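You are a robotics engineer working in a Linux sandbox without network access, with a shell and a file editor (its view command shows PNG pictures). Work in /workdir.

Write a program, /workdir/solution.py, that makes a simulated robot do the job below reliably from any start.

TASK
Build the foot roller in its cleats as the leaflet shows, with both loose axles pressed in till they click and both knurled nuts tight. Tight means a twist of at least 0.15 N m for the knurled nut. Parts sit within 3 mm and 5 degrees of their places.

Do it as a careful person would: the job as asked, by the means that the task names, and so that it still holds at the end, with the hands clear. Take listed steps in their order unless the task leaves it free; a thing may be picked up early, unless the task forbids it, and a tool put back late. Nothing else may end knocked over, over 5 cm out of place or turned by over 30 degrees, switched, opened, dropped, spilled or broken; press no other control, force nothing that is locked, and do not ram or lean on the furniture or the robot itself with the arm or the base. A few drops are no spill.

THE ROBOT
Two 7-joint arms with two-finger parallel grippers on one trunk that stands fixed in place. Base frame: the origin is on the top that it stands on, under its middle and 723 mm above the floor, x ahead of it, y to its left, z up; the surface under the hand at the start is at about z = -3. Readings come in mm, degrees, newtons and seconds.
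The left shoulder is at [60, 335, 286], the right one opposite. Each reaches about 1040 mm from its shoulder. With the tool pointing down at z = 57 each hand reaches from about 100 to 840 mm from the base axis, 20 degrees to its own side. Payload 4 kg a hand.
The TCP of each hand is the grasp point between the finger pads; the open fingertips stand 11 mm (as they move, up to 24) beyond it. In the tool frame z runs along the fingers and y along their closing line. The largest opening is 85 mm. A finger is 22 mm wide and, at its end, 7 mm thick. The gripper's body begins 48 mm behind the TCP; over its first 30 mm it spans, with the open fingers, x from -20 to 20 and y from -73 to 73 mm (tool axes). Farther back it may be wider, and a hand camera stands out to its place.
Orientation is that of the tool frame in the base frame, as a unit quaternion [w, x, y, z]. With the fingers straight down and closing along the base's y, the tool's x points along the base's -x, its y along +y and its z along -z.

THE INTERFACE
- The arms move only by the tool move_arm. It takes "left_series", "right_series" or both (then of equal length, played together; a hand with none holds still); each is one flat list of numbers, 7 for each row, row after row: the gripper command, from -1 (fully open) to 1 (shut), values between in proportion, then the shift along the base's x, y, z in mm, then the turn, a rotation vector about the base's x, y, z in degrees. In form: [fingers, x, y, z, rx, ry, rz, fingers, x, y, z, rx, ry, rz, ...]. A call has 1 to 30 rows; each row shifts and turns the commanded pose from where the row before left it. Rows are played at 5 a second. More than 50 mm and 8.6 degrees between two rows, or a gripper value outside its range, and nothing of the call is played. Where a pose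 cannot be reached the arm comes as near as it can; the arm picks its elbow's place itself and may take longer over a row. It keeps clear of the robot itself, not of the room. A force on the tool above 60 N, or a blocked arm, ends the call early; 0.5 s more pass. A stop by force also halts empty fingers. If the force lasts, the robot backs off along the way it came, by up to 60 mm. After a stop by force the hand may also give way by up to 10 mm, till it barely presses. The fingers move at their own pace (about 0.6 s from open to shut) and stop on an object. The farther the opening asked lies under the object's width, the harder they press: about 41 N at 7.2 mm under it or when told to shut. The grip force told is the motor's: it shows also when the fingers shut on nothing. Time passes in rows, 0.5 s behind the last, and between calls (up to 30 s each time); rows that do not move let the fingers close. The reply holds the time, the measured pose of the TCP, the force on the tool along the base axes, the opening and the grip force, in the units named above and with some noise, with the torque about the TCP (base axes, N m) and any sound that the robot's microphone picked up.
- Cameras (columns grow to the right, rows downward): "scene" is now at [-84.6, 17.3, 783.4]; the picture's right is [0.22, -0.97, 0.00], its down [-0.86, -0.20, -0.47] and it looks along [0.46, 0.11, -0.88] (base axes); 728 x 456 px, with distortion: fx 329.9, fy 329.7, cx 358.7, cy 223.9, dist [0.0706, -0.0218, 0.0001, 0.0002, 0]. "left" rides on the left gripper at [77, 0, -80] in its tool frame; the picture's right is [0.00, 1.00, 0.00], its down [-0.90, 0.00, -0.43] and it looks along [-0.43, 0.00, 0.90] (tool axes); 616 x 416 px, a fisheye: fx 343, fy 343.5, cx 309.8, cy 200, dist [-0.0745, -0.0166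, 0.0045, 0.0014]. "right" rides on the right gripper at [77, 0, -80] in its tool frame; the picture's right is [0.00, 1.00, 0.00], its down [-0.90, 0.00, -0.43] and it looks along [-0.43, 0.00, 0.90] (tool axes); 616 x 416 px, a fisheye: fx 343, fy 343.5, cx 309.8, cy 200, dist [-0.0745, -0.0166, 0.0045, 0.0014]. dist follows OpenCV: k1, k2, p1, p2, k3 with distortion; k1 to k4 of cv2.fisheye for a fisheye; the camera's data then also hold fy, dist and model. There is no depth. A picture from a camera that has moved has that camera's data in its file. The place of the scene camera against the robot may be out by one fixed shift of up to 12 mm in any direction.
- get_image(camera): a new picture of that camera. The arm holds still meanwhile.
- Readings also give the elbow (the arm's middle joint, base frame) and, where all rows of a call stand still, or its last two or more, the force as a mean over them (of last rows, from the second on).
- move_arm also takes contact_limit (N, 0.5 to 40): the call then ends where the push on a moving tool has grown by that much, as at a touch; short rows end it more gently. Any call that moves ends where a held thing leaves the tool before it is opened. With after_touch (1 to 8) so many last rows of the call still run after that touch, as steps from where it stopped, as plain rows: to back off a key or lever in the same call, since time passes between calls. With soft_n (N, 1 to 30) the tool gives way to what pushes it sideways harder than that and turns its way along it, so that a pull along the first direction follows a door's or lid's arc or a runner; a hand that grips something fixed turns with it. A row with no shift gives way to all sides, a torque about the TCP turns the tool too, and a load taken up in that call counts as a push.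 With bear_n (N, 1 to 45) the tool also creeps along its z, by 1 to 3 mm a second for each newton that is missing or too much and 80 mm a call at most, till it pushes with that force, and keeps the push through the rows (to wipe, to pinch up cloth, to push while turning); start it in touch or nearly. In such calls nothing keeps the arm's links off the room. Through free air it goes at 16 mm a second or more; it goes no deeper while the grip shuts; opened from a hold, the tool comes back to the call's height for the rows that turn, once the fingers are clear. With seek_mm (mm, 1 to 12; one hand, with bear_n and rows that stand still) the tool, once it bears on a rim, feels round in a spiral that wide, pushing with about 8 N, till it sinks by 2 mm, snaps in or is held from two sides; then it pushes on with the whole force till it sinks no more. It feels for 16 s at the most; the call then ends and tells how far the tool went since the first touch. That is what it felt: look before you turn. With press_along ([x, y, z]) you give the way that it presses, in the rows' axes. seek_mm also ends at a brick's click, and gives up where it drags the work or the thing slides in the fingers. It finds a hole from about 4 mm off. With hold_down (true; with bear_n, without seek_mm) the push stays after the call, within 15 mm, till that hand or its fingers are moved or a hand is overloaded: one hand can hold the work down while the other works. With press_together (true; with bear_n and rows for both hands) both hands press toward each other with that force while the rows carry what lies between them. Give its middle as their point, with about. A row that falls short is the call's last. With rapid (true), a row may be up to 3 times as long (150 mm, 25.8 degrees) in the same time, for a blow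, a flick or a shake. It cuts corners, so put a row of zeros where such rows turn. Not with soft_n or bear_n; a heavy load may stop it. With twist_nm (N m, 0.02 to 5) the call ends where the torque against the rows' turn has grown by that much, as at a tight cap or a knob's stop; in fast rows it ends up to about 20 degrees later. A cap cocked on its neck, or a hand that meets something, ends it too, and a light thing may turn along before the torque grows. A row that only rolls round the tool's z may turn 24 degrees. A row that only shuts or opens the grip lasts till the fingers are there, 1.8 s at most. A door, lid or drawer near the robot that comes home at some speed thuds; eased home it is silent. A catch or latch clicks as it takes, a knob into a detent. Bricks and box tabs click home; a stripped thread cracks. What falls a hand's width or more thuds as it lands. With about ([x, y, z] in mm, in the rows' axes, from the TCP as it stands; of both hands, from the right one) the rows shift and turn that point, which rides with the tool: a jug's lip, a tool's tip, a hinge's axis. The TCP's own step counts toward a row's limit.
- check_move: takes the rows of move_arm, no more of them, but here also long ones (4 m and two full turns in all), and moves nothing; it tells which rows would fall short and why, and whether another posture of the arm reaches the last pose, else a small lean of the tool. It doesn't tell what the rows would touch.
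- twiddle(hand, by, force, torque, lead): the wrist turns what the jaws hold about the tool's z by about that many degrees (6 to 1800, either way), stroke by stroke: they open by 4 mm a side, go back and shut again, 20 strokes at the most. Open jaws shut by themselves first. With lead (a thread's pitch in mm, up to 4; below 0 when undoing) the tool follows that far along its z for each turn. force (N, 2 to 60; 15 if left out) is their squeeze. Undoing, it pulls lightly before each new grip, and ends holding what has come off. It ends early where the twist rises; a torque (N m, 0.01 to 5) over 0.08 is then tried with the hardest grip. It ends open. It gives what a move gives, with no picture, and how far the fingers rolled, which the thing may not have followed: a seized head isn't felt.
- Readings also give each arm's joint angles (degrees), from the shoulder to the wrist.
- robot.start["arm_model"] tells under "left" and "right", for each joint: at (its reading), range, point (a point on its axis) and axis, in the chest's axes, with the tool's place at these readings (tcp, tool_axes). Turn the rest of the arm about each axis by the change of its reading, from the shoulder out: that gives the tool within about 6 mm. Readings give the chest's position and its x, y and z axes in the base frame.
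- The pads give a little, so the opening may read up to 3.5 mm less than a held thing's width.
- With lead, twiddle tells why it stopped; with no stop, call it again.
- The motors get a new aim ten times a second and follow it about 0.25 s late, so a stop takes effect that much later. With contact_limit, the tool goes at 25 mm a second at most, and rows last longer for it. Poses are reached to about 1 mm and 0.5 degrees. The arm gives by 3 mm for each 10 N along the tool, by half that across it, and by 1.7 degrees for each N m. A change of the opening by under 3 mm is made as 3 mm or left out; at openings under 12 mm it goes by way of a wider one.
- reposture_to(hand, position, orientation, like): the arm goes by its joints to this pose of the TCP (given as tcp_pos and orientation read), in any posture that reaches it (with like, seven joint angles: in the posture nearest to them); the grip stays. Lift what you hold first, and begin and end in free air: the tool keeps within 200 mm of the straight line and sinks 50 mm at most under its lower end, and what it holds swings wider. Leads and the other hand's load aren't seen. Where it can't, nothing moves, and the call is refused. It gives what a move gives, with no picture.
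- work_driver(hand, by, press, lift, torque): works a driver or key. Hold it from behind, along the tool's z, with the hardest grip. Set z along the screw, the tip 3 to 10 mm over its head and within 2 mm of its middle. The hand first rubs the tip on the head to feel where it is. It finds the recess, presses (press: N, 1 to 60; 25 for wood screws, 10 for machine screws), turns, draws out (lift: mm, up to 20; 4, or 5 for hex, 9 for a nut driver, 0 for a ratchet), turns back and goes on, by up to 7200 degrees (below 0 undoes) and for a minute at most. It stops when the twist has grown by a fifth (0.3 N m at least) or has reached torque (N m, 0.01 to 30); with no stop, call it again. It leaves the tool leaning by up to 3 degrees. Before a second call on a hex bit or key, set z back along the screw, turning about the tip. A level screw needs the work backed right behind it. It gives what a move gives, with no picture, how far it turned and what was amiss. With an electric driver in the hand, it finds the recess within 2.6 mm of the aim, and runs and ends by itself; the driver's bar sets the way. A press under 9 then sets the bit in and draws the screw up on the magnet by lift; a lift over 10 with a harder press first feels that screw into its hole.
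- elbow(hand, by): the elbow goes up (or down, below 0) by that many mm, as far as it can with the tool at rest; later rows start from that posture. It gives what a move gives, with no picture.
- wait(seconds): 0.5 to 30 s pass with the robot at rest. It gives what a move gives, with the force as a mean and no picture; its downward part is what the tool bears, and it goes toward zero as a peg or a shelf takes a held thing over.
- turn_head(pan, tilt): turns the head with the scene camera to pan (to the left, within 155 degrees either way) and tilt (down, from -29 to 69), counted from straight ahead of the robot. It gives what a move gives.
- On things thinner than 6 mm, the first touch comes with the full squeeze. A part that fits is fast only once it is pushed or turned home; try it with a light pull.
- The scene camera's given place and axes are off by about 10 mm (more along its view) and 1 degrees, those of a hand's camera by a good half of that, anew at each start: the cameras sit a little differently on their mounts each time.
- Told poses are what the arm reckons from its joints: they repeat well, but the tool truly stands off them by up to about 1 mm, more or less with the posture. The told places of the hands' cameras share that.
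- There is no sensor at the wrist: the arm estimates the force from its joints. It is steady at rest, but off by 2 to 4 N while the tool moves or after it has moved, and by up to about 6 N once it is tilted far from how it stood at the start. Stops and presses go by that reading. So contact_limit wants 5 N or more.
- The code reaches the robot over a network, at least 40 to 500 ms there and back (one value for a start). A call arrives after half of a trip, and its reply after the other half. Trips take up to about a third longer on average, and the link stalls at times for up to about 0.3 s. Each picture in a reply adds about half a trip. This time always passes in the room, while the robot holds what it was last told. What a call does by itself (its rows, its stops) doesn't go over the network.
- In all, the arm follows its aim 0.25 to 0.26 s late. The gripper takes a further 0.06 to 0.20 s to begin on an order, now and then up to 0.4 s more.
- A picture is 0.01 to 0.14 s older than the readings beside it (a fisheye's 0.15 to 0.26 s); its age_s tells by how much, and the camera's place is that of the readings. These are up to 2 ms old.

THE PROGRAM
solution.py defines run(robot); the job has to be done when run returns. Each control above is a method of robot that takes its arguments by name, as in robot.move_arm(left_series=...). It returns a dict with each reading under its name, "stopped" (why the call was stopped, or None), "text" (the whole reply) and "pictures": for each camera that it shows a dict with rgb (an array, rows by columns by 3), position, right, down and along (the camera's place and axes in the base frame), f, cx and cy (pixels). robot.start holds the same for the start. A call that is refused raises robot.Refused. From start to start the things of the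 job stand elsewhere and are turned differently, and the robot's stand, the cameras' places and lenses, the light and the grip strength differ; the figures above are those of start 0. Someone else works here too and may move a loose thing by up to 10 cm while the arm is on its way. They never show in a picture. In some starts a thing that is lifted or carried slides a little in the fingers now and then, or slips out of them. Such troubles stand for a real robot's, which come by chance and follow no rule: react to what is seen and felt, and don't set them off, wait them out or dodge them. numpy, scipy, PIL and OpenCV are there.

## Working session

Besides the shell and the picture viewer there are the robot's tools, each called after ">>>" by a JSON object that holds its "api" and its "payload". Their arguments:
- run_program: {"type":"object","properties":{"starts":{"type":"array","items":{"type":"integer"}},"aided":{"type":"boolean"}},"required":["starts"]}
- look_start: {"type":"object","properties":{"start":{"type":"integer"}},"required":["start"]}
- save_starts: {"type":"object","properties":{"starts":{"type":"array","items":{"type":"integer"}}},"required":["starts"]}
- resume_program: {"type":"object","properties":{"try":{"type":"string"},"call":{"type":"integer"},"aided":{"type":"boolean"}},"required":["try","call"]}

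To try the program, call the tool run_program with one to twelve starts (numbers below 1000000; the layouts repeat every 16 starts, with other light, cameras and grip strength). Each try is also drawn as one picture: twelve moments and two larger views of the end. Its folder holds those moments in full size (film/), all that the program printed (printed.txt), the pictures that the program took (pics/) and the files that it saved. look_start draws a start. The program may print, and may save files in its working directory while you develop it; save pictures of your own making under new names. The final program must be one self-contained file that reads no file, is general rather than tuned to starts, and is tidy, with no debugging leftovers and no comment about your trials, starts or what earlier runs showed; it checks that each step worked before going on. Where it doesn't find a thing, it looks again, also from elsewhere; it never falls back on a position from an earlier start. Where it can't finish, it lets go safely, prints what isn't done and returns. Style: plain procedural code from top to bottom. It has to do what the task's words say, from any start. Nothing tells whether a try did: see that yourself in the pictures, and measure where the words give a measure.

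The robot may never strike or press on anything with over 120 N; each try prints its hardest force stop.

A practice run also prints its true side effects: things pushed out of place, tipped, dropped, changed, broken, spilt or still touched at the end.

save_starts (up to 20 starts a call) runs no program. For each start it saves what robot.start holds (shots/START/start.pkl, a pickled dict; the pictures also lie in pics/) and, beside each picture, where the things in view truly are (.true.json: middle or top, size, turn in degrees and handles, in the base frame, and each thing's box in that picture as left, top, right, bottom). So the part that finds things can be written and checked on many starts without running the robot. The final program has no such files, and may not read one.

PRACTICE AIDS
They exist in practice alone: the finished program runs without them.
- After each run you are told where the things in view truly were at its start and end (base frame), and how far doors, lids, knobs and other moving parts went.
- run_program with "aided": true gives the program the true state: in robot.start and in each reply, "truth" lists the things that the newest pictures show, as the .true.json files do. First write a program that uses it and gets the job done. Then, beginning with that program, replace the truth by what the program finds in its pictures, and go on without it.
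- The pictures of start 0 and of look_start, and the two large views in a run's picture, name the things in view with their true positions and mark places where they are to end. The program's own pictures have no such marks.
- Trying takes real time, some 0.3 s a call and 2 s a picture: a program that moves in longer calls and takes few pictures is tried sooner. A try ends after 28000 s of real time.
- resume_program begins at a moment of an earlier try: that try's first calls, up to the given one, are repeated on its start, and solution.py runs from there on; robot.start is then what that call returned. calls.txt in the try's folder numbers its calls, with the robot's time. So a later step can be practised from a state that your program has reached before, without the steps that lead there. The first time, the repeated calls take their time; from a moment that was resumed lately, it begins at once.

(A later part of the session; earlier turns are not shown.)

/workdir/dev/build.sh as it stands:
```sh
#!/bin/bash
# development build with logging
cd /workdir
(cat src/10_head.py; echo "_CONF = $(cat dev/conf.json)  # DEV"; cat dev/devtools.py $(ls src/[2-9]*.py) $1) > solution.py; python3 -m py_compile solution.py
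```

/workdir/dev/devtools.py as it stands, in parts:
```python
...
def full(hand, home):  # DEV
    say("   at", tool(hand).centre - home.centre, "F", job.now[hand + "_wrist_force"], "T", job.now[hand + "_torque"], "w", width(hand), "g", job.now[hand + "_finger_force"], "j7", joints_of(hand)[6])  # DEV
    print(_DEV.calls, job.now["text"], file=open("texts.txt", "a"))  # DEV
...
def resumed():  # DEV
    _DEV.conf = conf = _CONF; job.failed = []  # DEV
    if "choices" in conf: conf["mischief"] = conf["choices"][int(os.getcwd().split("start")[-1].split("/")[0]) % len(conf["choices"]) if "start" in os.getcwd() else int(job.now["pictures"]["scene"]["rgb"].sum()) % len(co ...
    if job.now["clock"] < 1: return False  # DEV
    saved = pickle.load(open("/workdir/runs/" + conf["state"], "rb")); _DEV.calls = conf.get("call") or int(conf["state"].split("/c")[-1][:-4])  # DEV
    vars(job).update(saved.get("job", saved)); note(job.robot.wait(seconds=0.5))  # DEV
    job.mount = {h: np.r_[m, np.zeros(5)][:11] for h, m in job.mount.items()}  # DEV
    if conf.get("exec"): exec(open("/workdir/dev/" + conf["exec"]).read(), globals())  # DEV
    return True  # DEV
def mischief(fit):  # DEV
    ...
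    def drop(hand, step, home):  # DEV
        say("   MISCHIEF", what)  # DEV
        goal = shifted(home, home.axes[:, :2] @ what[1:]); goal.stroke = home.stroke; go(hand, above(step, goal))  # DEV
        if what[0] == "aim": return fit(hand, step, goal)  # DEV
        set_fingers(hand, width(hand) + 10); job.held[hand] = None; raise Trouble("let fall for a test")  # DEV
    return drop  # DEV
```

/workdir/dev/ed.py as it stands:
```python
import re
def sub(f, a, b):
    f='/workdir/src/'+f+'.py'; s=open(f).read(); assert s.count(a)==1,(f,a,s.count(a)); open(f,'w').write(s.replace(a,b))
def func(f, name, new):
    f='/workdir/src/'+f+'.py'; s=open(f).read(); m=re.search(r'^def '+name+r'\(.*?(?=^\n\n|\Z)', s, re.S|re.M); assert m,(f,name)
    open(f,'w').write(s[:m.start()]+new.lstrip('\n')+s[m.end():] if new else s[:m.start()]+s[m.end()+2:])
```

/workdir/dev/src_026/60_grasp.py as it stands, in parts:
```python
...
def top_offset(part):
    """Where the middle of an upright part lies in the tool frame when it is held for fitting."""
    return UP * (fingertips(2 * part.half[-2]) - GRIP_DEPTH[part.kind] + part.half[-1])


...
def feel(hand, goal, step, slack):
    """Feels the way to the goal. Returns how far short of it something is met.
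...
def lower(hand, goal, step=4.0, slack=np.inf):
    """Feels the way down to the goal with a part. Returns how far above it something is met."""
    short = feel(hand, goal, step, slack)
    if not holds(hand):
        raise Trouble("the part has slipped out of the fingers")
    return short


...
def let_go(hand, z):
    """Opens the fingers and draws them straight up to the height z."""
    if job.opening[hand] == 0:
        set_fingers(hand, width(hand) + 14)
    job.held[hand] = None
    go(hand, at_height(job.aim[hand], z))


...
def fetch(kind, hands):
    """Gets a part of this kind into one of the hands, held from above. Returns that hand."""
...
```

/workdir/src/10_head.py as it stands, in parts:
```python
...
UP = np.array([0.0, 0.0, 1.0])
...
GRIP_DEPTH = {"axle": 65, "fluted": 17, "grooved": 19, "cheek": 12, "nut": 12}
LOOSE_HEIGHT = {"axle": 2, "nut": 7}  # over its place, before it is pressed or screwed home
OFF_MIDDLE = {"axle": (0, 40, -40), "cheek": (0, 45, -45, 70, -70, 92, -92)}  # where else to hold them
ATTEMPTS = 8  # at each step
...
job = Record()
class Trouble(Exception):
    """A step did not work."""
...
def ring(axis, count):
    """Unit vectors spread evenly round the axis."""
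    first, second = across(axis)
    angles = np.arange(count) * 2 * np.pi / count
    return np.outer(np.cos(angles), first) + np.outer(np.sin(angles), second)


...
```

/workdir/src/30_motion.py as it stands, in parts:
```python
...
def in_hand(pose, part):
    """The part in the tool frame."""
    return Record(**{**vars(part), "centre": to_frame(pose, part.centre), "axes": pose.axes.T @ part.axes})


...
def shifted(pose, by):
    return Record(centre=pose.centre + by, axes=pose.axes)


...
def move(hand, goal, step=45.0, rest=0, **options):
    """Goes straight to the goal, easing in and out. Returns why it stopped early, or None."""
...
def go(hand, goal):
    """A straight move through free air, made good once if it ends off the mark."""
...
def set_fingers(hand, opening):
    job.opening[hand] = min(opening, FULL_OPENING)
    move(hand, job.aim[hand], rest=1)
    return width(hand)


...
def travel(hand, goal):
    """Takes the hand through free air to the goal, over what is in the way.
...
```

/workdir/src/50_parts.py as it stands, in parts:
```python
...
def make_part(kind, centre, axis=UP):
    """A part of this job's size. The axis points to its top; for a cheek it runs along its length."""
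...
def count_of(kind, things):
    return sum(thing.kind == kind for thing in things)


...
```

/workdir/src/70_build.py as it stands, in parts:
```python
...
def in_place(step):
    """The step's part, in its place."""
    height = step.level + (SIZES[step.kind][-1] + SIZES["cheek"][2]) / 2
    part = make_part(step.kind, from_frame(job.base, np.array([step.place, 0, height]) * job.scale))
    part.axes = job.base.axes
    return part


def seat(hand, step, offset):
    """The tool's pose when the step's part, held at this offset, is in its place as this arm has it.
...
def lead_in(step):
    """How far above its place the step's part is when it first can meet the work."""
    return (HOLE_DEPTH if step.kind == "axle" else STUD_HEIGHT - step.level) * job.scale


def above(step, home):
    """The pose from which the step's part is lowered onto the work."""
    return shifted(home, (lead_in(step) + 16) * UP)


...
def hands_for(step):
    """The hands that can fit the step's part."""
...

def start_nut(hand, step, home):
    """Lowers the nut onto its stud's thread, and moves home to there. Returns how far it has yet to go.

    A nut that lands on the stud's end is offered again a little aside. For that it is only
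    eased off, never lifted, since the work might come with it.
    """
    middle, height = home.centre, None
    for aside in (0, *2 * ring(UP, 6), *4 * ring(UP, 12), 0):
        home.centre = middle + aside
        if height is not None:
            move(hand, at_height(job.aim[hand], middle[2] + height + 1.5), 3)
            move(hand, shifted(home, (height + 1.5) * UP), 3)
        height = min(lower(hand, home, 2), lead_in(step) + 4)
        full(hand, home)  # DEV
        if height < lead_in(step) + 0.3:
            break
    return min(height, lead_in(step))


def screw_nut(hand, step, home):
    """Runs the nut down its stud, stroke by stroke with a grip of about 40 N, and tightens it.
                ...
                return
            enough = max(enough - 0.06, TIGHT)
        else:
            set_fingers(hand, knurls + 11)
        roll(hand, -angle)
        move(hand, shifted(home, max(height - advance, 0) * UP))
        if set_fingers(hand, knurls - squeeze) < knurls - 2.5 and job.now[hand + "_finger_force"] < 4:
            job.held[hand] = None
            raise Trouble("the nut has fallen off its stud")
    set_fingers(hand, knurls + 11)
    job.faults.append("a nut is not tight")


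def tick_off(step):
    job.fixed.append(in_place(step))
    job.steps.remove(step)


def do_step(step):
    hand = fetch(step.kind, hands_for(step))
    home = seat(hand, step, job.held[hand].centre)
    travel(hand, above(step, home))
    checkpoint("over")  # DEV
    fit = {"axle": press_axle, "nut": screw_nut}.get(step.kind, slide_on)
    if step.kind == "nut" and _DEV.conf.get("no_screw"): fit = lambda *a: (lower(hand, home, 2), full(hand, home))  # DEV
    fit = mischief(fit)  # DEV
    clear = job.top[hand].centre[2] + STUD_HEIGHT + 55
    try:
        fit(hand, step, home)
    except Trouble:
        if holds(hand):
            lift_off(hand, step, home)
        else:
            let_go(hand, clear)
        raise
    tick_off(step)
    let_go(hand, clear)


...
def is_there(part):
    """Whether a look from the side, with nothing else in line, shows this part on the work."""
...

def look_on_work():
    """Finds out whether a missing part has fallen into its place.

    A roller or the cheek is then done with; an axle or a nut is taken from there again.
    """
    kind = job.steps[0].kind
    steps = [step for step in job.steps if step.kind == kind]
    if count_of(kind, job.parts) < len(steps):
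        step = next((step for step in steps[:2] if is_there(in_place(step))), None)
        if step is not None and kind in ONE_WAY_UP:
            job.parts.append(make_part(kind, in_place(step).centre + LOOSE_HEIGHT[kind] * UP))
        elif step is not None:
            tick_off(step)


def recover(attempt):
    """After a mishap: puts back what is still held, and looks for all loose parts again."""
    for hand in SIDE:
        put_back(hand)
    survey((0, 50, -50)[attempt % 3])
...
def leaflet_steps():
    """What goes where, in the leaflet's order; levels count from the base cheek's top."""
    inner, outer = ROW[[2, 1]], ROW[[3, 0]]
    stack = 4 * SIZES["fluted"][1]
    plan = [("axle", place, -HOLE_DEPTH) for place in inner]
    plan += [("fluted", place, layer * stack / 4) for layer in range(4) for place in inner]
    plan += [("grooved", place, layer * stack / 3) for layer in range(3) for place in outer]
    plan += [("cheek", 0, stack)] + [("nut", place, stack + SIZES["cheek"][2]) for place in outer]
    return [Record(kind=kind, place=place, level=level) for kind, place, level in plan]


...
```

```bash
cd /workdir && grep -v '!' runs/031_start62/log.txt | head -26 | cut -c1-150; ls runs/031_start62/film; awk '/stroke 137/{p=1} p' runs/024_start62/log.txt | cut -c1-190 | grep -v seen
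```

```text
[1291 c608 v0]    at [-0.71 -0.05 12.9 ] F [-0.3, -3.1, 1.0] T [0.41, -0.04, 0.0] w 26.9 g 42.4 j7 142.9
[1295 c611 v0]    at [-0.01  0.25 13.3 ] F [-0.7, -4.8, 1.5] T [0.48, -0.11, -0.04] w 26.9 g 42.7 j7 142.5
[1298 c614 v0]    at [-0.38 -0.55 12.9 ] F [0.2, -3.4, 0.7] T [0.32, 0.0, 0.02] w 27.1 g 42.3 j7 142.4
[1302 c617 v0]    at [-0.28  0.75 12.5 ] F [-0.9, -2.5, 0.7] T [0.39, -0.18, 0.06] w 27.1 g 42.9 j7 142.6
[1306 c620 v0]    at [-0.81  1.05 12.8 ] F [-3.0, -0.5, -0.3] T [0.36, 0.07, 0.04] w 27.1 g 42.6 j7 142.8
[1309 c623 v0]    at [-1.64  0.35 12.8 ] F [-1.5, -0.7, 0.9] T [0.27, 0.28, 0.08] w 27.1 g 42.6 j7 142.8
[1313 c626 v0]    at [-1.84 -1.05 12.6 ] F [-2.8, -3.6, 1.1] T [0.35, 0.16, 0.13] w 27.1 g 42.9 j7 142.5
[1316 c629 v0]    at [-0.01 -0.45 13.1 ] F [-1.4, -4.5, -0.3] T [0.41, -0.11, 0.15] w 27.1 g 43.5 j7 142.0
[1320 c632 v0]    at [-0.21  0.09 15.5 ] F [0.2, -3.2, 0.1] T [0.36, 0.03, 0.11] w 27.1 g 43.2 j7 141.7
[1323 c635 v0]    at [-0.05 -0.15 15.5 ] F [0.4, -1.0, 1.7] T [0.08, 0.11, 0.15] w 27.1 g 42.4 j7 141.6
[1327 c638 v0]    at [ 0.19  0.15 15.5 ] F [-0.5, -1.4, 2.5] T [0.18, -0.05, 0.12] w 27.1 g 42.3 j7 141.7
[1330 c641 v0]    at [-0.65  0.15 15.6 ] F [0.3, -1.5, 1.7] T [0.19, 0.09, 0.08] w 27.1 g 43.1 j7 141.8
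[1334 c644 v0]    at [-0.11 -0.48 15.6 ] F [-0.3, -1.9, 1.4] T [0.21, 0.0, 0.1] w 27.1 g 42.5 j7 142.0
[1337 c647 v0]    at [-0.11  0.05 15.6 ] F [0.1, -3.1, 1.8] T [0.44, -0.03, 0.06] w 27.1 g 42.4 j7 142.1
[1340 c650 v0]    at [ 0.29 -0.48 15.8 ] F [-1.2, -2.7, 2.3] T [0.36, -0.23, 0.0] w 27.1 g 42.8 j7 142.2
[1344 c653 v0]    at [ 0.02  0.35 15.6 ] F [-1.1, -3.3, 1.1] T [0.51, -0.26, -0.02] w 27.1 g 43.0 j7 142.0
[1347 c656 v0]    at [-0.61  0.05 15.4 ] F [-1.9, -2.8, 1.2] T [0.44, -0.34, -0.03] w 27.1 g 42.5 j7 141.8
[1351 c659 v0]    at [ 0.22  0.35 15.4 ] F [-3.2, -4.1, 2.1] T [0.67, -0.51, 0.02] w 27.1 g 42.5 j7 141.6
[1354 c662 v0]    at [-0.41  0.29 15.3 ] F [-0.7, -4.7, 0.7] T [0.77, -0.19, -0.01] w 27.1 g 42.6 j7 141.2
[1358 c665 v0]    at [ 0.39  0.55 13.2 ] F [0.4, -2.7, 3.1] T [0.46, -0.03, -0.01] w 27.1 g 43.0 j7 141.2
[1363 c666 v0]    stroke 288.0 0.0 real 2244
[1363 c666 v0]    at [-0.11  0.25 12.4 ] F [-1.2, -4.5, 4.6] T [0.51, -0.22, 0.01] w 27.1 g 43.0 j7 -101.0
[1377 c671 v0]    stroke 288.0 1.0 real 2354
[1377 c671 v0]    at [-0.21  0.15  7.6 ] F [1.6, -3.6, 1.8] T [0.71, 0.27, 0.1] w 27.6 g 42.2 j7 -98.0
[1390 c676 v0]    stroke 288.0 2.0 real 2443
[1390 c676 v0]    at [-0.11  0.25  6.6 ] F [-0.5, -4.1, 1.9] T [0.57, 0.07, 0.01] w 27.1 g 33.4 j7 -99.0
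00_0s.png
01_54s.png
02_91s.png
03_151s.png
04_243s.png
05_381s.png
06_525s.png
07_723s.png
08_896s.png
09_1104s.png
10_1318s.png
11_1598s.png
[1515 c713 v119]    stroke 137.6 9.0 real 3514
[1515 c713 v119]    at [ 0.1  -0.2   1.38] F [-0.2, -0.4, -0.4] T [0.0, -0.18, -0.09] w 26.9 g 38.7 j7 -16.6
[1543 c742 v119]       twists [-13  19  55  60  59  59  53  51  54  50  40  46  38  23  29  27  26  16  22  25  19  23  19  15   8   6   5  -2] idle -0.07 borne 0.67
[1544 c743 v119] STEP 18 nut -78.0 124 real 3888
[1608 c758 v123]    near nut [442.06 403.13  12.57] [0.02 1.   0.  ] 0.64 -> nut [441.31 402.92  12.67] [0.04 1.   0.  ] 0.51 [120, 121, 122, 123] []
[1608 c758 v123]    shift nut tilt 90.0 to [416.15 321.21  40.83] 0.0
[1616 c762 v124]    hover left nut [441.91 401.53  12.67] moved [ 0.6  -1.39  0.  ] match 0.94 grow 0.57 grip 87.5 0.0 [ 0.    0.   14.34] 2.79
[1622 c765 v124]    held [ 0.28 -0.12 14.03] width 26.9 25.42 [-0.3, -0.2, 0.9] 42.7
[1631 c770 v124]    shift nut tilt 90.0 to [420.6  278.47  37.14] -55.0
[1640 c774 v125]    hover left nut [416.09 320.23  26.5 ] moved [-0.03 -1.44  0.02] match 1.0 grow 1.01 grip 86.27 35.0 [-2.    0.   18.84] 1.83
[1645 c777 v125]    held [-1.86  0.11 18.56] width 26.9 25.42 [-0.8, -0.8, -0.5] 42.1
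[1676 c788 v126]    hover left nut [414.62 291.41  24.7 ] moved [0.12 0.26 0.  ] match 0.98 grow 0.48 grip -3.63 0.0 [ 0.    0.   20.76] 7.34
[1681 c791 v126]    held [ 0.1  -0.26 20.8 ] width 26.9 25.42 [1.3, -0.9, 0.1] 43.0
[1696 c795 v126]       ! {'stopped': 'stopped in row 11 (left hand): touch'}
[1696 c795 v126]    at [ 0.18 -0.22 10.31] F [-0.7, -0.3, 2.0] T [-0.1, -0.2, 0.06] w 27.1 g 42.4 j7 -144.0
[1701 c796 v126]    stroke 288.0 0.0 real 4320
[1701 c796 v126]    at [0.38 0.08 8.81] F [-1.3, 0.1, 2.0] T [0.32, -0.17, 0.02] w 27.1 g 42.9 j7 85.7
[1714 c801 v126]    stroke 288.0 1.0 real 4433
[1714 c801 v126]    at [ 0.38 -0.52  7.31] F [-2.5, 0.1, 1.8] T [0.12, -0.27, 0.02] w 27.6 g 42.1 j7 85.7
[1726 c806 v126]    stroke 288.0 2.0 real 4547
[1726 c806 v126]    at [ 0.68 -0.12  6.61] F [-1.4, 1.0, 0.0] T [-0.03, -0.01, -0.13] w 27.1 g 33.6 j7 85.6
[1740 c811 v126]    stroke 288.0 3.0 real 4682
[1740 c811 v126]    at [0.08 0.08 5.81] F [-1.2, 0.1, 1.8] T [-0.04, -0.06, 0.11] w 27.6 g 41.1 j7 85.6
[1753 c816 v126]    stroke 288.0 4.0 real 4789
[1753 c816 v126]    at [0.58 0.08 4.81] F [-1.1, -1.5, 0.5] T [0.19, -0.13, -0.06] w 27.6 g 41.5 j7 85.2
[1766 c821 v126]    stroke 288.0 5.0 real 4904
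[1766 c821 v126]    at [0.58 0.18 4.01] F [-0.4, 0.3, 0.7] T [-0.03, -0.04, -0.06] w 27.1 g 33.3 j7 87.7
[1778 c826 v126]    stroke 288.0 6.0 real 5018
[1778 c826 v126]    at [ 0.48 -0.12  3.31] F [-1.3, -1.3, -0.2] T [0.12, -0.02, 0.06] w 27.6 g 41.9 j7 85.7
[1791 c831 v126]    stroke 288.0 7.0 real 5118
[1791 c831 v126]    at [ 0.08 -0.02  2.11] F [-1.6, -1.6, -0.3] T [0.11, -0.07, 0.04] w 27.1 g 33.6 j7 87.3
[1803 c836 v126]       ! {'stopped': 'stopped in row 10 (left hand): the torque grew by the amount asked'}
[1803 c836 v126]    stroke 213.27 8.0 real 5222
[1803 c836 v126]    at [0.68 0.78 2.01] F [0.2, 0.4, 0.3] T [-0.17, 0.1, -0.1] w 27.6 g 41.5 j7 34.7
[1831 c865 v126]       twists [-9 16 45 48 38 43 39 37 33 37 33 40 41 41 30 26 17 19 15 20 13 12 11  7  7  3 11 13] idle -0.03 borne 0.51
[1838 c868 v126] DONE 0 left, real 5630
```

View /workdir/runs/031_start62/film.png

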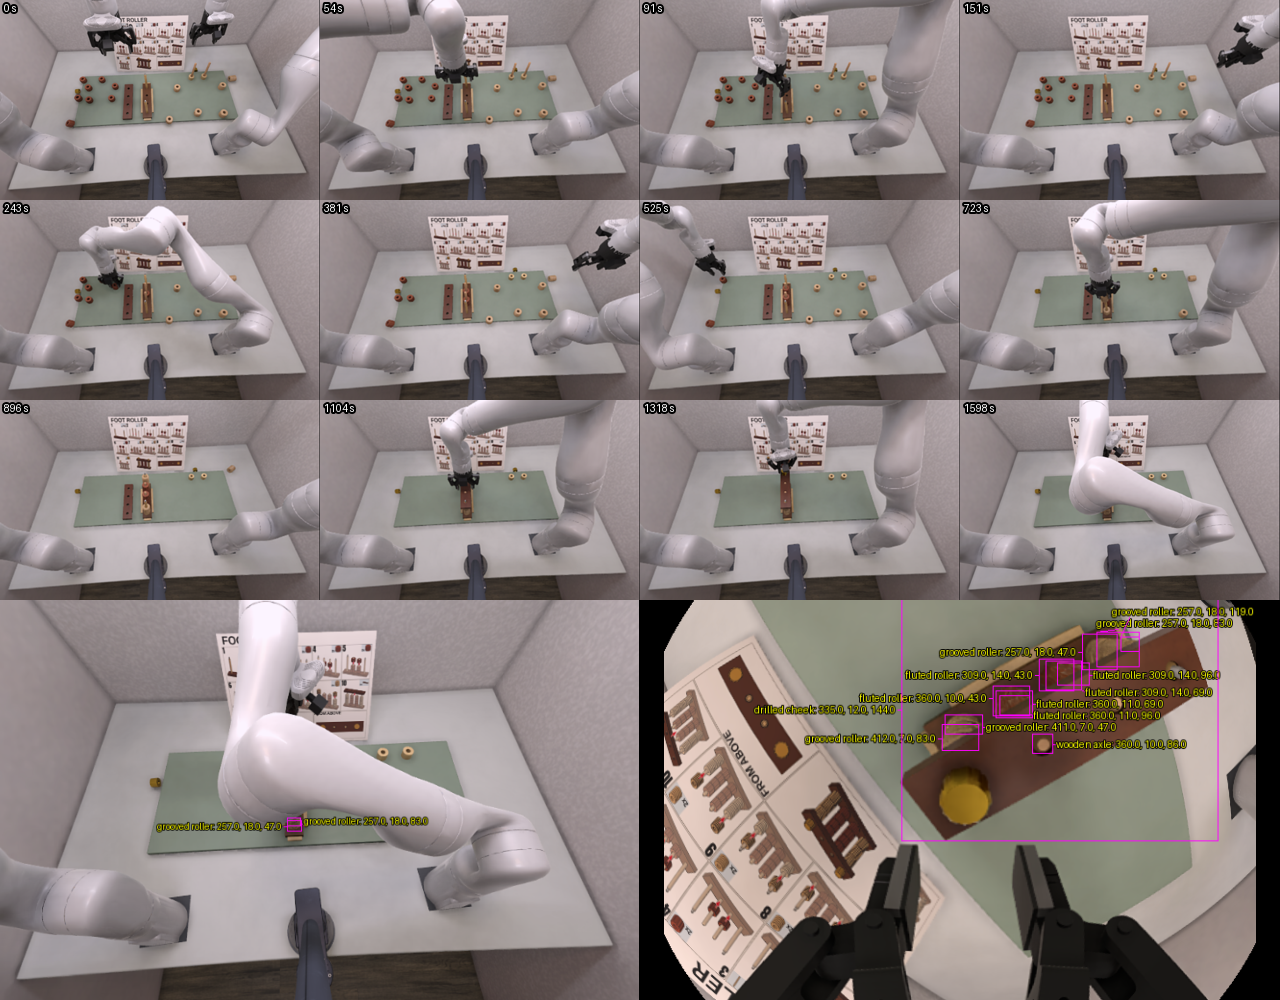

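```bash
cd /workdir && cat > /tmp/e.py <<'EOF'
exec(open('/workdir/dev/ed.py').read())
func('70_build','start_nut','''
def start_nut(hand, step, home):
    """Lowers the nut onto its stud's thread, and moves home to there. Returns how far it has yet to go.

    A nut that lands on the stud's end is offered again a little aside. For that it is only
    eased off, never lifted, since the work might come with it.
    """
    middle, height = home.centre, lower(hand, home, 2, slack=lead_in(step) + 5)
    full(hand, home)  # DEV
    for aside in (*2 * ring(UP, 6), *4 * ring(UP, 12), 0):
        if height < lead_in(step) + 0.3:
            break
        move(hand, shifted(home, (height + 1.5) * UP), 3)
        home.centre = middle + aside
        move(hand, shifted(home, (height + 1.5) * UP), 3)
        height = min(lower(hand, home, 2), height)
        full(hand, home)  # DEV
    job.held[hand] = None
    return min(height, lead_in(step))
''')
sub('70_build','''            job.held[hand] = None
            raise Trouble("the nut has fallen off its stud")''','''            raise Trouble("the nut has fallen off its stud")''')
sub('70_build','''def do_step(step):
    hand = fetch(step.kind, hands_for(step))
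    home = seat(hand, step, job.held[hand].centre)
    travel(hand, above(step, home))
''','''def bring(step):
    """Brings the step's part to above its place. Returns the hand, and its pose when the part is home."""
    hand = fetch(step.kind, hands_for(step))
    home = seat(hand, step, job.held[hand].centre)
    travel(hand, above(step, home))
    return hand, home


def grip_on_stud(step):
    """Grips a nut that has fallen onto its stud. Returns the hand, and its pose when the nut is home."""
    hand, nut, step.on_stud = hands_for(step)[0], in_place(step), False
    home, breadth = seat(hand, step, top_offset(nut)), 2 * nut.half[0]
    over = shifted(home, 60 * UP)
    travel(hand, over)
    set_fingers(hand, breadth + 14)
    if feel(hand, shifted(home, 7 * UP), 45, 2.5) > 2.5 or abs(set_fingers(hand, 0) - breadth) > 4.5:
        let_go(hand, over.centre[2])
        raise Trouble("the fingers did not get the nut")
    job.held[hand] = in_hand(home, nut)
    return hand, home


def do_step(step):
    hand, home = grip_on_stud(step) if step.on_stud else bring(step)
''')
func('70_build','look_on_work','''
def look_on_work():
    """Finds out whether a missing part has fallen into its place.

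    A roller or the cheek is then done with, an axle is taken from there again, and a nut is turned there.
    """
    kind = job.steps[0].kind
    steps = [step for step in job.steps if step.kind == kind]
    missing = count_of(kind, job.parts) < len(steps)
    step = next((step for step in steps[:2] if missing and is_there(in_place(step))), None)
    if step is None:
        return
    if kind == "axle":
        job.parts.append(make_part(kind, in_place(step).centre + 2 * UP))
    elif kind == "nut":
        step.on_stud = True
    else:
        tick_off(step)
''')
sub('70_build','Record(kind=kind, place=place, level=level) for','Record(kind=kind, place=place, level=level, on_stud=False) for')
sub('10_head','LOOSE_HEIGHT = {"axle": 2, "nut": 7}  # over its place, before it is pressed or screwed home\n','')
EOF
python3 /tmp/e.py; python3 - <<'EOF'
s=open('/workdir/dev/devtools.py').read()
s=s.replace('''    if conf.get("exec"):''','''    for s in job.steps: s.on_stud = getattr(s, "on_stud", False)  # DEV
    if conf.get("exec"):''')
open('/workdir/dev/devtools.py','w').write(s)
EOF
cat > dev/conf.json <<'EOF'
{"choices":[{"17":["drop",0,0]},{"17":["aim",2.5,0],"18":["aim",0,-3]},{"16":["aim",3,0],"18":["drop",0,0]},{"0":["aim",0,3],"16":["aim",0,2.5],"17":["aim",-3.5,2]}]}
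EOF
dev/build.sh
```

```text
(no output)
```

>>> {"api": "run_program", "payload": {"starts": [41,43,44,45,46,47,48,49]}}

```text
start 41: the program ran to its end; ended at 1416 s after 560 calls; force stops 0; side effects: none; picture: runs/032_start41/film.png
truly, at the start (base frame, mm): fluted roller middle [365.0, 433.0, 19.0], turned -102.0 degrees; fluted roller middle [450.0, 164.0, 19.0], turned -176.0 degrees; fluted roller middle [416.0, 228.0, 19.0], turned 162.0 degrees; fluted roller middle [460.0, 412.0, 19.0], turned 82.0 degrees; fluted roller middle [333.0, 165.0, 19.0], turned 168.0 degrees; fluted roller middle [488.0, 262.0, 19.0], turned 158.0 degrees; fluted roller middle [586.0, 320.0, 19.0], turned 162.0 degrees; fluted roller middle [594.0, 455.0, 9.0], turned 157.0 degrees; grooved roller middle [203.0, -157.0, 23.0], turned -106.0 degrees; grooved roller middle [197.0, -236.0, 23.0], turned -11.0 degrees; grooved roller middle [131.0, -115.0, 9.0], turned -116.0 degrees; grooved roller middle [396.0, -428.0, 9.0], turned 174.0 degrees; grooved roller middle [284.0, -285.0, 23.0], turned -148.0 degrees; grooved roller middle [220.0, -374.0, 9.0], turned -9.0 degrees; drilled cheek middle [369.0, -53.0, 13.0], turned 177.0 degrees; wooden axle middle [424.0, -187.0, 73.0], turned -102.0 degrees
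truly, at the end (base frame, mm): fluted roller middle [324.0, 106.0, 34.0], turned 157.0 degrees; fluted roller middle [373.0, 95.0, 61.0], turned 165.0 degrees; fluted roller middle [323.0, 106.0, 87.0], turned 84.0 degrees; fluted roller middle [373.0, 95.0, 34.0], turned -85.0 degrees; fluted roller middle [323.0, 106.0, 61.0], turned 163.0 degrees; fluted roller middle [372.0, 94.0, 87.0], turned 162.0 degrees; grooved roller middle [423.0, 83.0, 39.0], turned -109.0 degrees; grooved roller middle [274.0, 117.0, 39.0], turned -15.0 degrees; grooved roller middle [274.0, 118.0, 74.0], turned 124.0 degrees; grooved roller middle [423.0, 84.0, 74.0], turned -152.0 degrees; drilled cheek middle [348.0, 101.0, 135.0], turned 167.0 degrees; wooden axle middle [323.0, 106.0, 77.0], turned -103.0 degrees; knurled nut middle [423.0, 84.0, 153.0], turned -130.0 degrees; knurled nut middle [274.0, 118.0, 153.0], turned -167.0 degrees
The foot roller is built.

start 43: the program ran to its end; ended at 1617 s after 799 calls; force stops 1, the hardest at 90 N; side effects: none; picture: runs/032_start43/film.png
truly, at the start (base frame, mm): fluted roller middle [317.0, 466.0, 20.0], turned -64.0 degrees; fluted roller middle [180.0, 533.0, 20.0], turned -82.0 degrees; fluted roller middle [190.0, 465.0, 20.0], turned -82.0 degrees; fluted roller middle [415.0, 512.0, 20.0], turned 64.0 degrees; fluted roller middle [319.0, 536.0, 20.0], turned -5.0 degrees; fluted roller middle [199.0, 681.0, 10.0], turned -163.0 degrees; fluted roller middle [262.0, 633.0, 20.0], turned -17.0 degrees; fluted roller middle [428.0, 596.0, 14.0], turned 105.0 degrees; grooved roller middle [224.0, -4.0, 25.0], turned -157.0 degrees; grooved roller middle [287.0, 184.0, 25.0], turned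 77.0 degrees; grooved roller middle [219.0, 75.0, 25.0], turned 96.0 degrees; grooved roller middle [224.0, 197.0, 25.0], turned 111.0 degrees; grooved roller middle [347.0, 77.0, 25.0], turned -180.0 degrees; grooved roller middle [450.0, -143.0, 25.0], turned 22.0 degrees; drilled cheek middle [256.0, 385.0, 15.0], turned 8.0 degrees; wooden axle middle [445.0, 42.0, 74.0], turned -82.0 degrees
truly, at the end (base frame, mm): fluted roller middle [246.0, 281.0, 62.0], turned -127.0 degrees; fluted roller middle [246.0, 281.0, 89.0], turned -171.0 degrees; fluted roller middle [246.0, 281.0, 36.0], turned -138.0 degrees; fluted roller middle [297.0, 287.0, 62.0], turned 63.0 degrees; fluted roller middle [297.0, 287.0, 36.0], turned -3.0 degrees; fluted roller middle [246.0, 281.0, 115.0], turned -135.0 degrees; fluted roller middle [297.0, 287.0, 89.0], turned -17.0 degrees; fluted roller middle [297.0, 287.0, 115.0], turned -17.0 degrees; grooved roller middle [347.0, 295.0, 111.0], turned -156.0 degrees; grooved roller middle [347.0, 294.0, 40.0], turned 81.0 degrees; grooved roller middle [347.0, 295.0, 75.0], turned 96.0 degrees; grooved roller middle [196.0, 274.0, 40.0], turned 172.0 degrees; grooved roller middle [196.0, 273.0, 75.0], turned -170.0 degrees; grooved roller middle [196.0, 273.0, 111.0], turned 23.0 degrees; drilled cheek middle [272.0, 284.0, 136.0], turned 8.0 degrees; knurled nut middle [347.0, 294.0, 154.0], turned 13.0 degrees
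Mishap: the fingers did not get the fluted
The foot roller is built.

start 44: the program ran to its end; ended at 1489 s after 646 calls; force stops 0; side effects: none; picture: runs/032_start44/film.png
truly, at the start (base frame, mm): fluted roller middle [478.0, 416.0, 24.0], turned 66.0 degrees; fluted roller middle [240.0, 521.0, 11.0], turned -28.0 degrees; fluted roller middle [338.0, 529.0, 11.0], turned 157.0 degrees; fluted roller middle [345.0, 416.0, 24.0], turned -116.0 degrees; fluted roller middle [207.0, 86.0, 24.0], turned -1.0 degrees; fluted roller middle [371.0, 339.0, 24.0], turned 176.0 degrees; fluted roller middle [408.0, 484.0, 24.0], turned -161.0 degrees; fluted roller middle [392.0, 54.0, 24.0], turned -82.0 degrees; grooved roller middle [172.0, -2.0, 15.0], turned 95.0 degrees; grooved roller middle [151.0, -270.0, 14.0], turned -89.0 degrees; grooved roller middle [226.0, 12.0, 28.0], turned -92.0 degrees; grooved roller middle [399.0, -331.0, 15.0], turned 155.0 degrees; grooved roller middle [337.0, -204.0, 28.0], turned 15.0 degrees; grooved roller middle [279.0, -353.0, 14.0], turned 13.0 degrees; drilled cheek middle [317.0, 239.0, 19.0], turned -1.0 degrees; wooden axle middle [444.0, -115.0, 76.0], turned -91.0 degrees
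truly, at the end (base frame, mm): fluted roller middle [339.0, 140.0, 89.0], turned 66.0 degrees; fluted roller middle [340.0, 140.0, 115.0], turned 46.0 degrees; fluted roller middle [291.0, 140.0, 115.0], turned -145.0 degrees; fluted roller middle [292.0, 140.0, 64.0], turned -110.0 degrees; fluted roller middle [291.0, 141.0, 39.0], turned 64.0 degrees; fluted roller middle [340.0, 140.0, 64.0], turned -177.0 degrees; fluted roller middle [291.0, 140.0, 89.0], turned -165.0 degrees; fluted roller middle [340.0, 139.0, 39.0], turned -51.0 degrees; grooved roller middle [243.0, 141.0, 43.0], turned 99.0 degrees; grooved roller middle [389.0, 139.0, 110.0], turned 53.0 degrees; grooved roller middle [388.0, 138.0, 43.0], turned -94.0 degrees; grooved roller middle [243.0, 142.0, 77.0], turned -112.0 degrees; grooved roller middle [388.0, 139.0, 77.0], turned 12.0 degrees; grooved roller middle [243.0, 141.0, 110.0], turned -109.0 degrees; drilled cheek middle [316.0, 140.0, 135.0], turned -1.0 degrees; wooden axle middle [340.0, 140.0, 80.0], turned -61.0 degrees
Mishap: the fluted is not where it was
Mishap: let fall for a test
The foot roller is built.

start 45: the program ran to its end; ended at 1434 s after 730 calls; force stops 0; side effects: none; picture: runs/032_start45/film.png
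truly, at the start (base frame, mm): fluted roller middle [256.0, 646.0, 13.0], turned 46.0 degrees; fluted roller middle [414.0, 645.0, 13.0], turned -41.0 degrees; fluted roller middle [244.0, 437.0, 26.0], turned -87.0 degrees; fluted roller middle [326.0, 654.0, 16.0], turned 1.0 degrees; fluted roller middle [316.0, 425.0, 26.0], turned -5.0 degrees; fluted roller middle [464.0, 462.0, 26.0], turned -103.0 degrees; fluted roller middle [495.0, 529.0, 19.0], turned 77.0 degrees; fluted roller middle [470.0, 588.0, 26.0], turned 39.0 degrees; grooved roller middle [225.0, -29.0, 31.0], turned 124.0 degrees; grooved roller middle [246.0, -147.0, 31.0], turned -53.0 degrees; grooved roller middle [170.0, 47.0, 17.0], turned -51.0 degrees; grooved roller middle [313.0, 178.0, 31.0], turned 62.0 degrees; grooved roller middle [356.0, 67.0, 31.0], turned 106.0 degrees; grooved roller middle [392.0, 152.0, 31.0], turned 27.0 degrees; drilled cheek middle [380.0, 482.0, 21.0], turned -80.0 degrees; wooden axle middle [460.0, -2.0, 80.0], turned -87.0 degrees
truly, at the end (base frame, mm): fluted roller middle [281.0, 250.0, 68.0], turned 113.0 degrees; fluted roller middle [332.0, 253.0, 42.0], turned 2.0 degrees; fluted roller middle [281.0, 250.0, 42.0], turned -109.0 degrees; fluted roller middle [332.0, 253.0, 68.0], turned 40.0 degrees; grooved roller middle [231.0, 248.0, 81.0], turned -82.0 degrees; grooved roller middle [382.0, 255.0, 46.0], turned 140.0 degrees; grooved roller middle [382.0, 255.0, 81.0], turned 108.0 degrees; grooved roller middle [232.0, 249.0, 46.0], turned 33.0 degrees; drilled cheek middle [307.0, 251.0, 141.0], turned 3.0 degrees; wooden axle middle [282.0, 250.0, 84.0], turned -87.0 degrees; knurled nut middle [232.0, 248.0, 159.0], turned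 164.0 degrees; knurled nut middle [383.0, 255.0, 159.0], turned -14.0 degrees
Mishap: the fingers did not get the fluted
The foot roller is built.

start 46: the program ran to its end; ended at 1999 s after 989 calls; force stops 0; side effects: none; picture: runs/032_start46/film.png
truly, at the start (base frame, mm): fluted roller middle [498.0, 266.0, 27.0], turned -122.0 degrees; fluted roller middle [368.0, 327.0, 27.0], turned -80.0 degrees; fluted roller middle [244.0, 412.0, 20.0], turned 140.0 degrees; fluted roller middle [507.0, 373.0, 27.0], turned 58.0 degrees; fluted roller middle [364.0, 206.0, 27.0], turned 116.0 degrees; fluted roller middle [386.0, 386.0, 27.0], turned 50.0 degrees; fluted roller middle [449.0, 338.0, 27.0], turned -94.0 degrees; fluted roller middle [442.0, 188.0, 27.0], turned 15.0 degrees; grooved roller middle [224.0, -246.0, 31.0], turned -13.0 degrees; grooved roller middle [200.0, -93.0, 31.0], turned 85.0 degrees; grooved roller middle [204.0, -374.0, 31.0], turned -156.0 degrees; grooved roller middle [369.0, -421.0, 31.0], turned 90.0 degrees; grooved roller middle [386.0, -165.0, 31.0], turned -97.0 degrees; grooved roller middle [422.0, -502.0, 17.0], turned -2.0 degrees; drilled cheek middle [340.0, 116.0, 21.0], turned -4.0 degrees; wooden axle middle [456.0, -264.0, 82.0], turned -94.0 degrees
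truly, at the end (base frame, mm): fluted roller middle [360.0, 10.0, 69.0], turned -117.0 degrees; fluted roller middle [308.0, 14.0, 69.0], turned -72.0 degrees; fluted roller middle [309.0, 14.0, 123.0], turned -75.0 degrees; fluted roller middle [360.0, 10.0, 123.0], turned 57.0 degrees; fluted roller middle [359.0, 10.0, 43.0], turned 103.0 degrees; fluted roller middle [309.0, 14.0, 96.0], turned 50.0 degrees; fluted roller middle [360.0, 10.0, 96.0], turned -87.0 degrees; fluted roller middle [308.0, 14.0, 43.0], turned 14.0 degrees; grooved roller middle [411.0, 6.0, 83.0], turned -5.0 degrees; grooved roller middle [411.0, 7.0, 47.0], turned 84.0 degrees; grooved roller middle [411.0, 6.0, 119.0], turned 142.0 degrees; grooved roller middle [257.0, 17.0, 83.0], turned 92.0 degrees; grooved roller middle [256.0, 17.0, 47.0], turned -102.0 degrees; grooved roller middle [257.0, 17.0, 119.0], turned 147.0 degrees; drilled cheek middle [334.0, 11.0, 144.0], turned -4.0 degrees; wooden axle middle [360.0, 10.0, 86.0], turned -94.0 degrees
Mishap: the fingers did not get the fluted
Mishap: the nut has fallen off its stud
Mishap: let fall for a test
The foot roller is built.

start 47: the program ran to its end; ended at 1113 s after 526 calls; force stops 0; side effects: none; picture: runs/032_start47/film.png
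truly, at the start (base frame, mm): fluted roller middle [364.0, 564.0, 4.0], turned -10.0 degrees; fluted roller middle [530.0, 520.0, 4.0], turned 7.0 degrees; fluted roller middle [534.0, 307.0, 17.0], turned 82.0 degrees; fluted roller middle [612.0, 468.0, 11.0], turned 60.0 degrees; fluted roller middle [421.0, 408.0, 17.0], turned -102.0 degrees; fluted roller middle [423.0, 362.0, 17.0], turned 170.0 degrees; fluted roller middle [603.0, 409.0, 4.0], turned -161.0 degrees; fluted roller middle [527.0, 379.0, 17.0], turned 119.0 degrees; grooved roller middle [213.0, -98.0, 21.0], turned -42.0 degrees; grooved roller middle [201.0, 3.0, 21.0], turned -20.0 degrees; grooved roller middle [202.0, -237.0, 21.0], turned 36.0 degrees; grooved roller middle [345.0, 15.0, 21.0], turned -52.0 degrees; grooved roller middle [349.0, -255.0, 21.0], turned 84.0 degrees; grooved roller middle [252.0, -271.0, 21.0], turned -89.0 degrees; drilled cheek middle [373.0, 264.0, 12.0], turned -12.0 degrees; wooden axle middle [431.0, -109.0, 69.0], turned -102.0 degrees
truly, at the end (base frame, mm): fluted roller middle [329.0, 172.0, 32.0], turned 92.0 degrees; fluted roller middle [377.0, 161.0, 57.0], turned -121.0 degrees; fluted roller middle [376.0, 162.0, 32.0], turned -152.0 degrees; fluted roller middle [330.0, 172.0, 57.0], turned 122.0 degrees; grooved roller middle [426.0, 151.0, 70.0], turned -47.0 degrees; grooved roller middle [281.0, 182.0, 36.0], turned -14.0 degrees; grooved roller middle [425.0, 151.0, 36.0], turned -40.0 degrees; grooved roller middle [281.0, 182.0, 70.0], turned 85.0 degrees; grooved roller middle [281.0, 182.0, 104.0], turned -81.0 degrees; drilled cheek middle [353.0, 166.0, 128.0], turned -12.0 degrees; knurled nut middle [425.0, 151.0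, 146.0], turned 12.0 degrees; knurled nut middle [281.0, 182.0, 146.0], turned 138.0 degrees
The foot roller is built.

start 48: the program ran to its end; ended at 1462 s after 721 calls; force stops 0; side effects: none; picture: runs/032_start48/film.png
truly, at the start (base frame, mm): fluted roller middle [307.0, 573.0, 9.0], turned -11.0 degrees; fluted roller middle [299.0, 437.0, 23.0], turned -97.0 degrees; fluted roller middle [362.0, 350.0, 23.0], turned 83.0 degrees; fluted roller middle [244.0, 569.0, 16.0], turned -180.0 degrees; fluted roller middle [386.0, 491.0, 23.0], turned -152.0 degrees; fluted roller middle [509.0, 508.0, 23.0], turned -157.0 degrees; fluted roller middle [563.0, 369.0, 13.0], turned -95.0 degrees; fluted roller middle [472.0, 367.0, 23.0], turned 41.0 degrees; grooved roller middle [183.0, 53.0, 27.0], turned 60.0 degrees; grooved roller middle [280.0, -31.0, 27.0], turned 73.0 degrees; grooved roller middle [198.0, -120.0, 27.0], turned -109.0 degrees; grooved roller middle [256.0, 99.0, 27.0], turned 16.0 degrees; grooved roller middle [186.0, -311.0, 13.0], turned -15.0 degrees; grooved roller middle [353.0, -308.0, 20.0], turned -140.0 degrees; drilled cheek middle [334.0, 279.0, 18.0], turned -7.0 degrees; wooden axle middle [426.0, -94.0, 76.0], turned -97.0 degrees
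truly, at the end (base frame, mm): fluted roller middle [296.0, 182.0, 90.0], turned 64.0 degrees; fluted roller middle [346.0, 176.0, 64.0], turned -97.0 degrees; fluted roller middle [346.0, 175.0, 38.0], turned 82.0 degrees; fluted roller middle [297.0, 183.0, 116.0], turned -45.0 degrees; fluted roller middle [296.0, 183.0, 64.0], turned -149.0 degrees; fluted roller middle [347.0, 175.0, 90.0], turned -152.0 degrees; fluted roller middle [347.0, 175.0, 116.0], turned -116.0 degrees; fluted roller middle [297.0, 181.0, 38.0], turned 31.0 degrees; grooved roller middle [247.0, 187.0, 42.0], turned 71.0 degrees; grooved roller middle [396.0, 169.0, 77.0], turned 66.0 degrees; grooved roller middle [248.0, 188.0, 77.0], turned -111.0 degrees; grooved roller middle [396.0, 169.0, 42.0], turned 22.0 degrees; grooved roller middle [247.0, 188.0, 111.0], turned 172.0 degrees; grooved roller middle [396.0, 169.0, 111.0], turned 77.0 degrees; drilled cheek middle [322.0, 178.0, 136.0], turned -7.0 degrees; wooden axle middle [346.0, 176.0, 80.0], turned -82.0 degrees
Mishap: the fingers did not get the fluted
Mishap: let fall for a test
The foot roller is built.

start 49: the program ran to its end; ended at 1453 s after 675 calls; force stops 0; side effects: none; picture: runs/032_start49/film.png
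truly, at the start (base frame, mm): fluted roller middle [314.0, 356.0, 26.0], turned -112.0 degrees; fluted roller middle [163.0, 485.0, 16.0], turned 175.0 degrees; fluted roller middle [383.0, 449.0, 26.0], turned -102.0 degrees; fluted roller middle [315.0, 430.0, 26.0], turned 38.0 degrees; fluted roller middle [444.0, 350.0, 26.0], turned -139.0 degrees; fluted roller middle [319.0, 292.0, 26.0], turned 87.0 degrees; fluted roller middle [432.0, 272.0, 26.0], turned 52.0 degrees; fluted roller middle [372.0, 378.0, 26.0], turned -100.0 degrees; grooved roller middle [265.0, -213.0, 31.0], turned -170.0 degrees; grooved roller middle [197.0, -53.0, 31.0], turned -39.0 degrees; grooved roller middle [169.0, -297.0, 31.0], turned 12.0 degrees; grooved roller middle [227.0, -451.0, 16.0], turned -173.0 degrees; grooved roller middle [384.0, -387.0, 31.0], turned 97.0 degrees; grooved roller middle [294.0, -321.0, 31.0], turned 37.0 degrees; drilled cheek middle [273.0, 176.0, 21.0], turned -1.0 degrees; wooden axle middle [409.0, -200.0, 81.0], turned -91.0 degrees
truly, at the end (base frame, mm): fluted roller middle [298.0, 71.0, 123.0], turned -119.0 degrees; fluted roller middle [246.0, 72.0, 123.0], turned -174.0 degrees; fluted roller middle [246.0, 72.0, 96.0], turned -102.0 degrees; fluted roller middle [298.0, 71.0, 96.0], turned 37.0 degrees; fluted roller middle [246.0, 72.0, 69.0], turned -143.0 degrees; fluted roller middle [298.0, 70.0, 42.0], turned 85.0 degrees; fluted roller middle [246.0, 72.0, 42.0], turned 50.0 degrees; fluted roller middle [298.0, 70.0, 69.0], turned -103.0 degrees; grooved roller middle [193.0, 73.0, 47.0], turned -173.0 degrees; grooved roller middle [349.0, 70.0, 47.0], turned -34.0 degrees; grooved roller middle [349.0, 70.0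, 118.0], turned -49.0 degrees; grooved roller middle [193.0, 73.0, 118.0], turned -103.0 degrees; grooved roller middle [193.0, 73.0, 83.0], turned 95.0 degrees; grooved roller middle [349.0, 70.0, 83.0], turned 34.0 degrees; drilled cheek middle [272.0, 71.0, 144.0], turned -1.0 degrees; wooden axle middle [298.0, 71.0, 86.0], turned -90.0 degrees
Mishap: the fluted is not where it was
Mishap: the left arm was stopped (stopped (left hand): the held thing left the tool; the commanded pose is now the measured one)
The foot roller is built.
```

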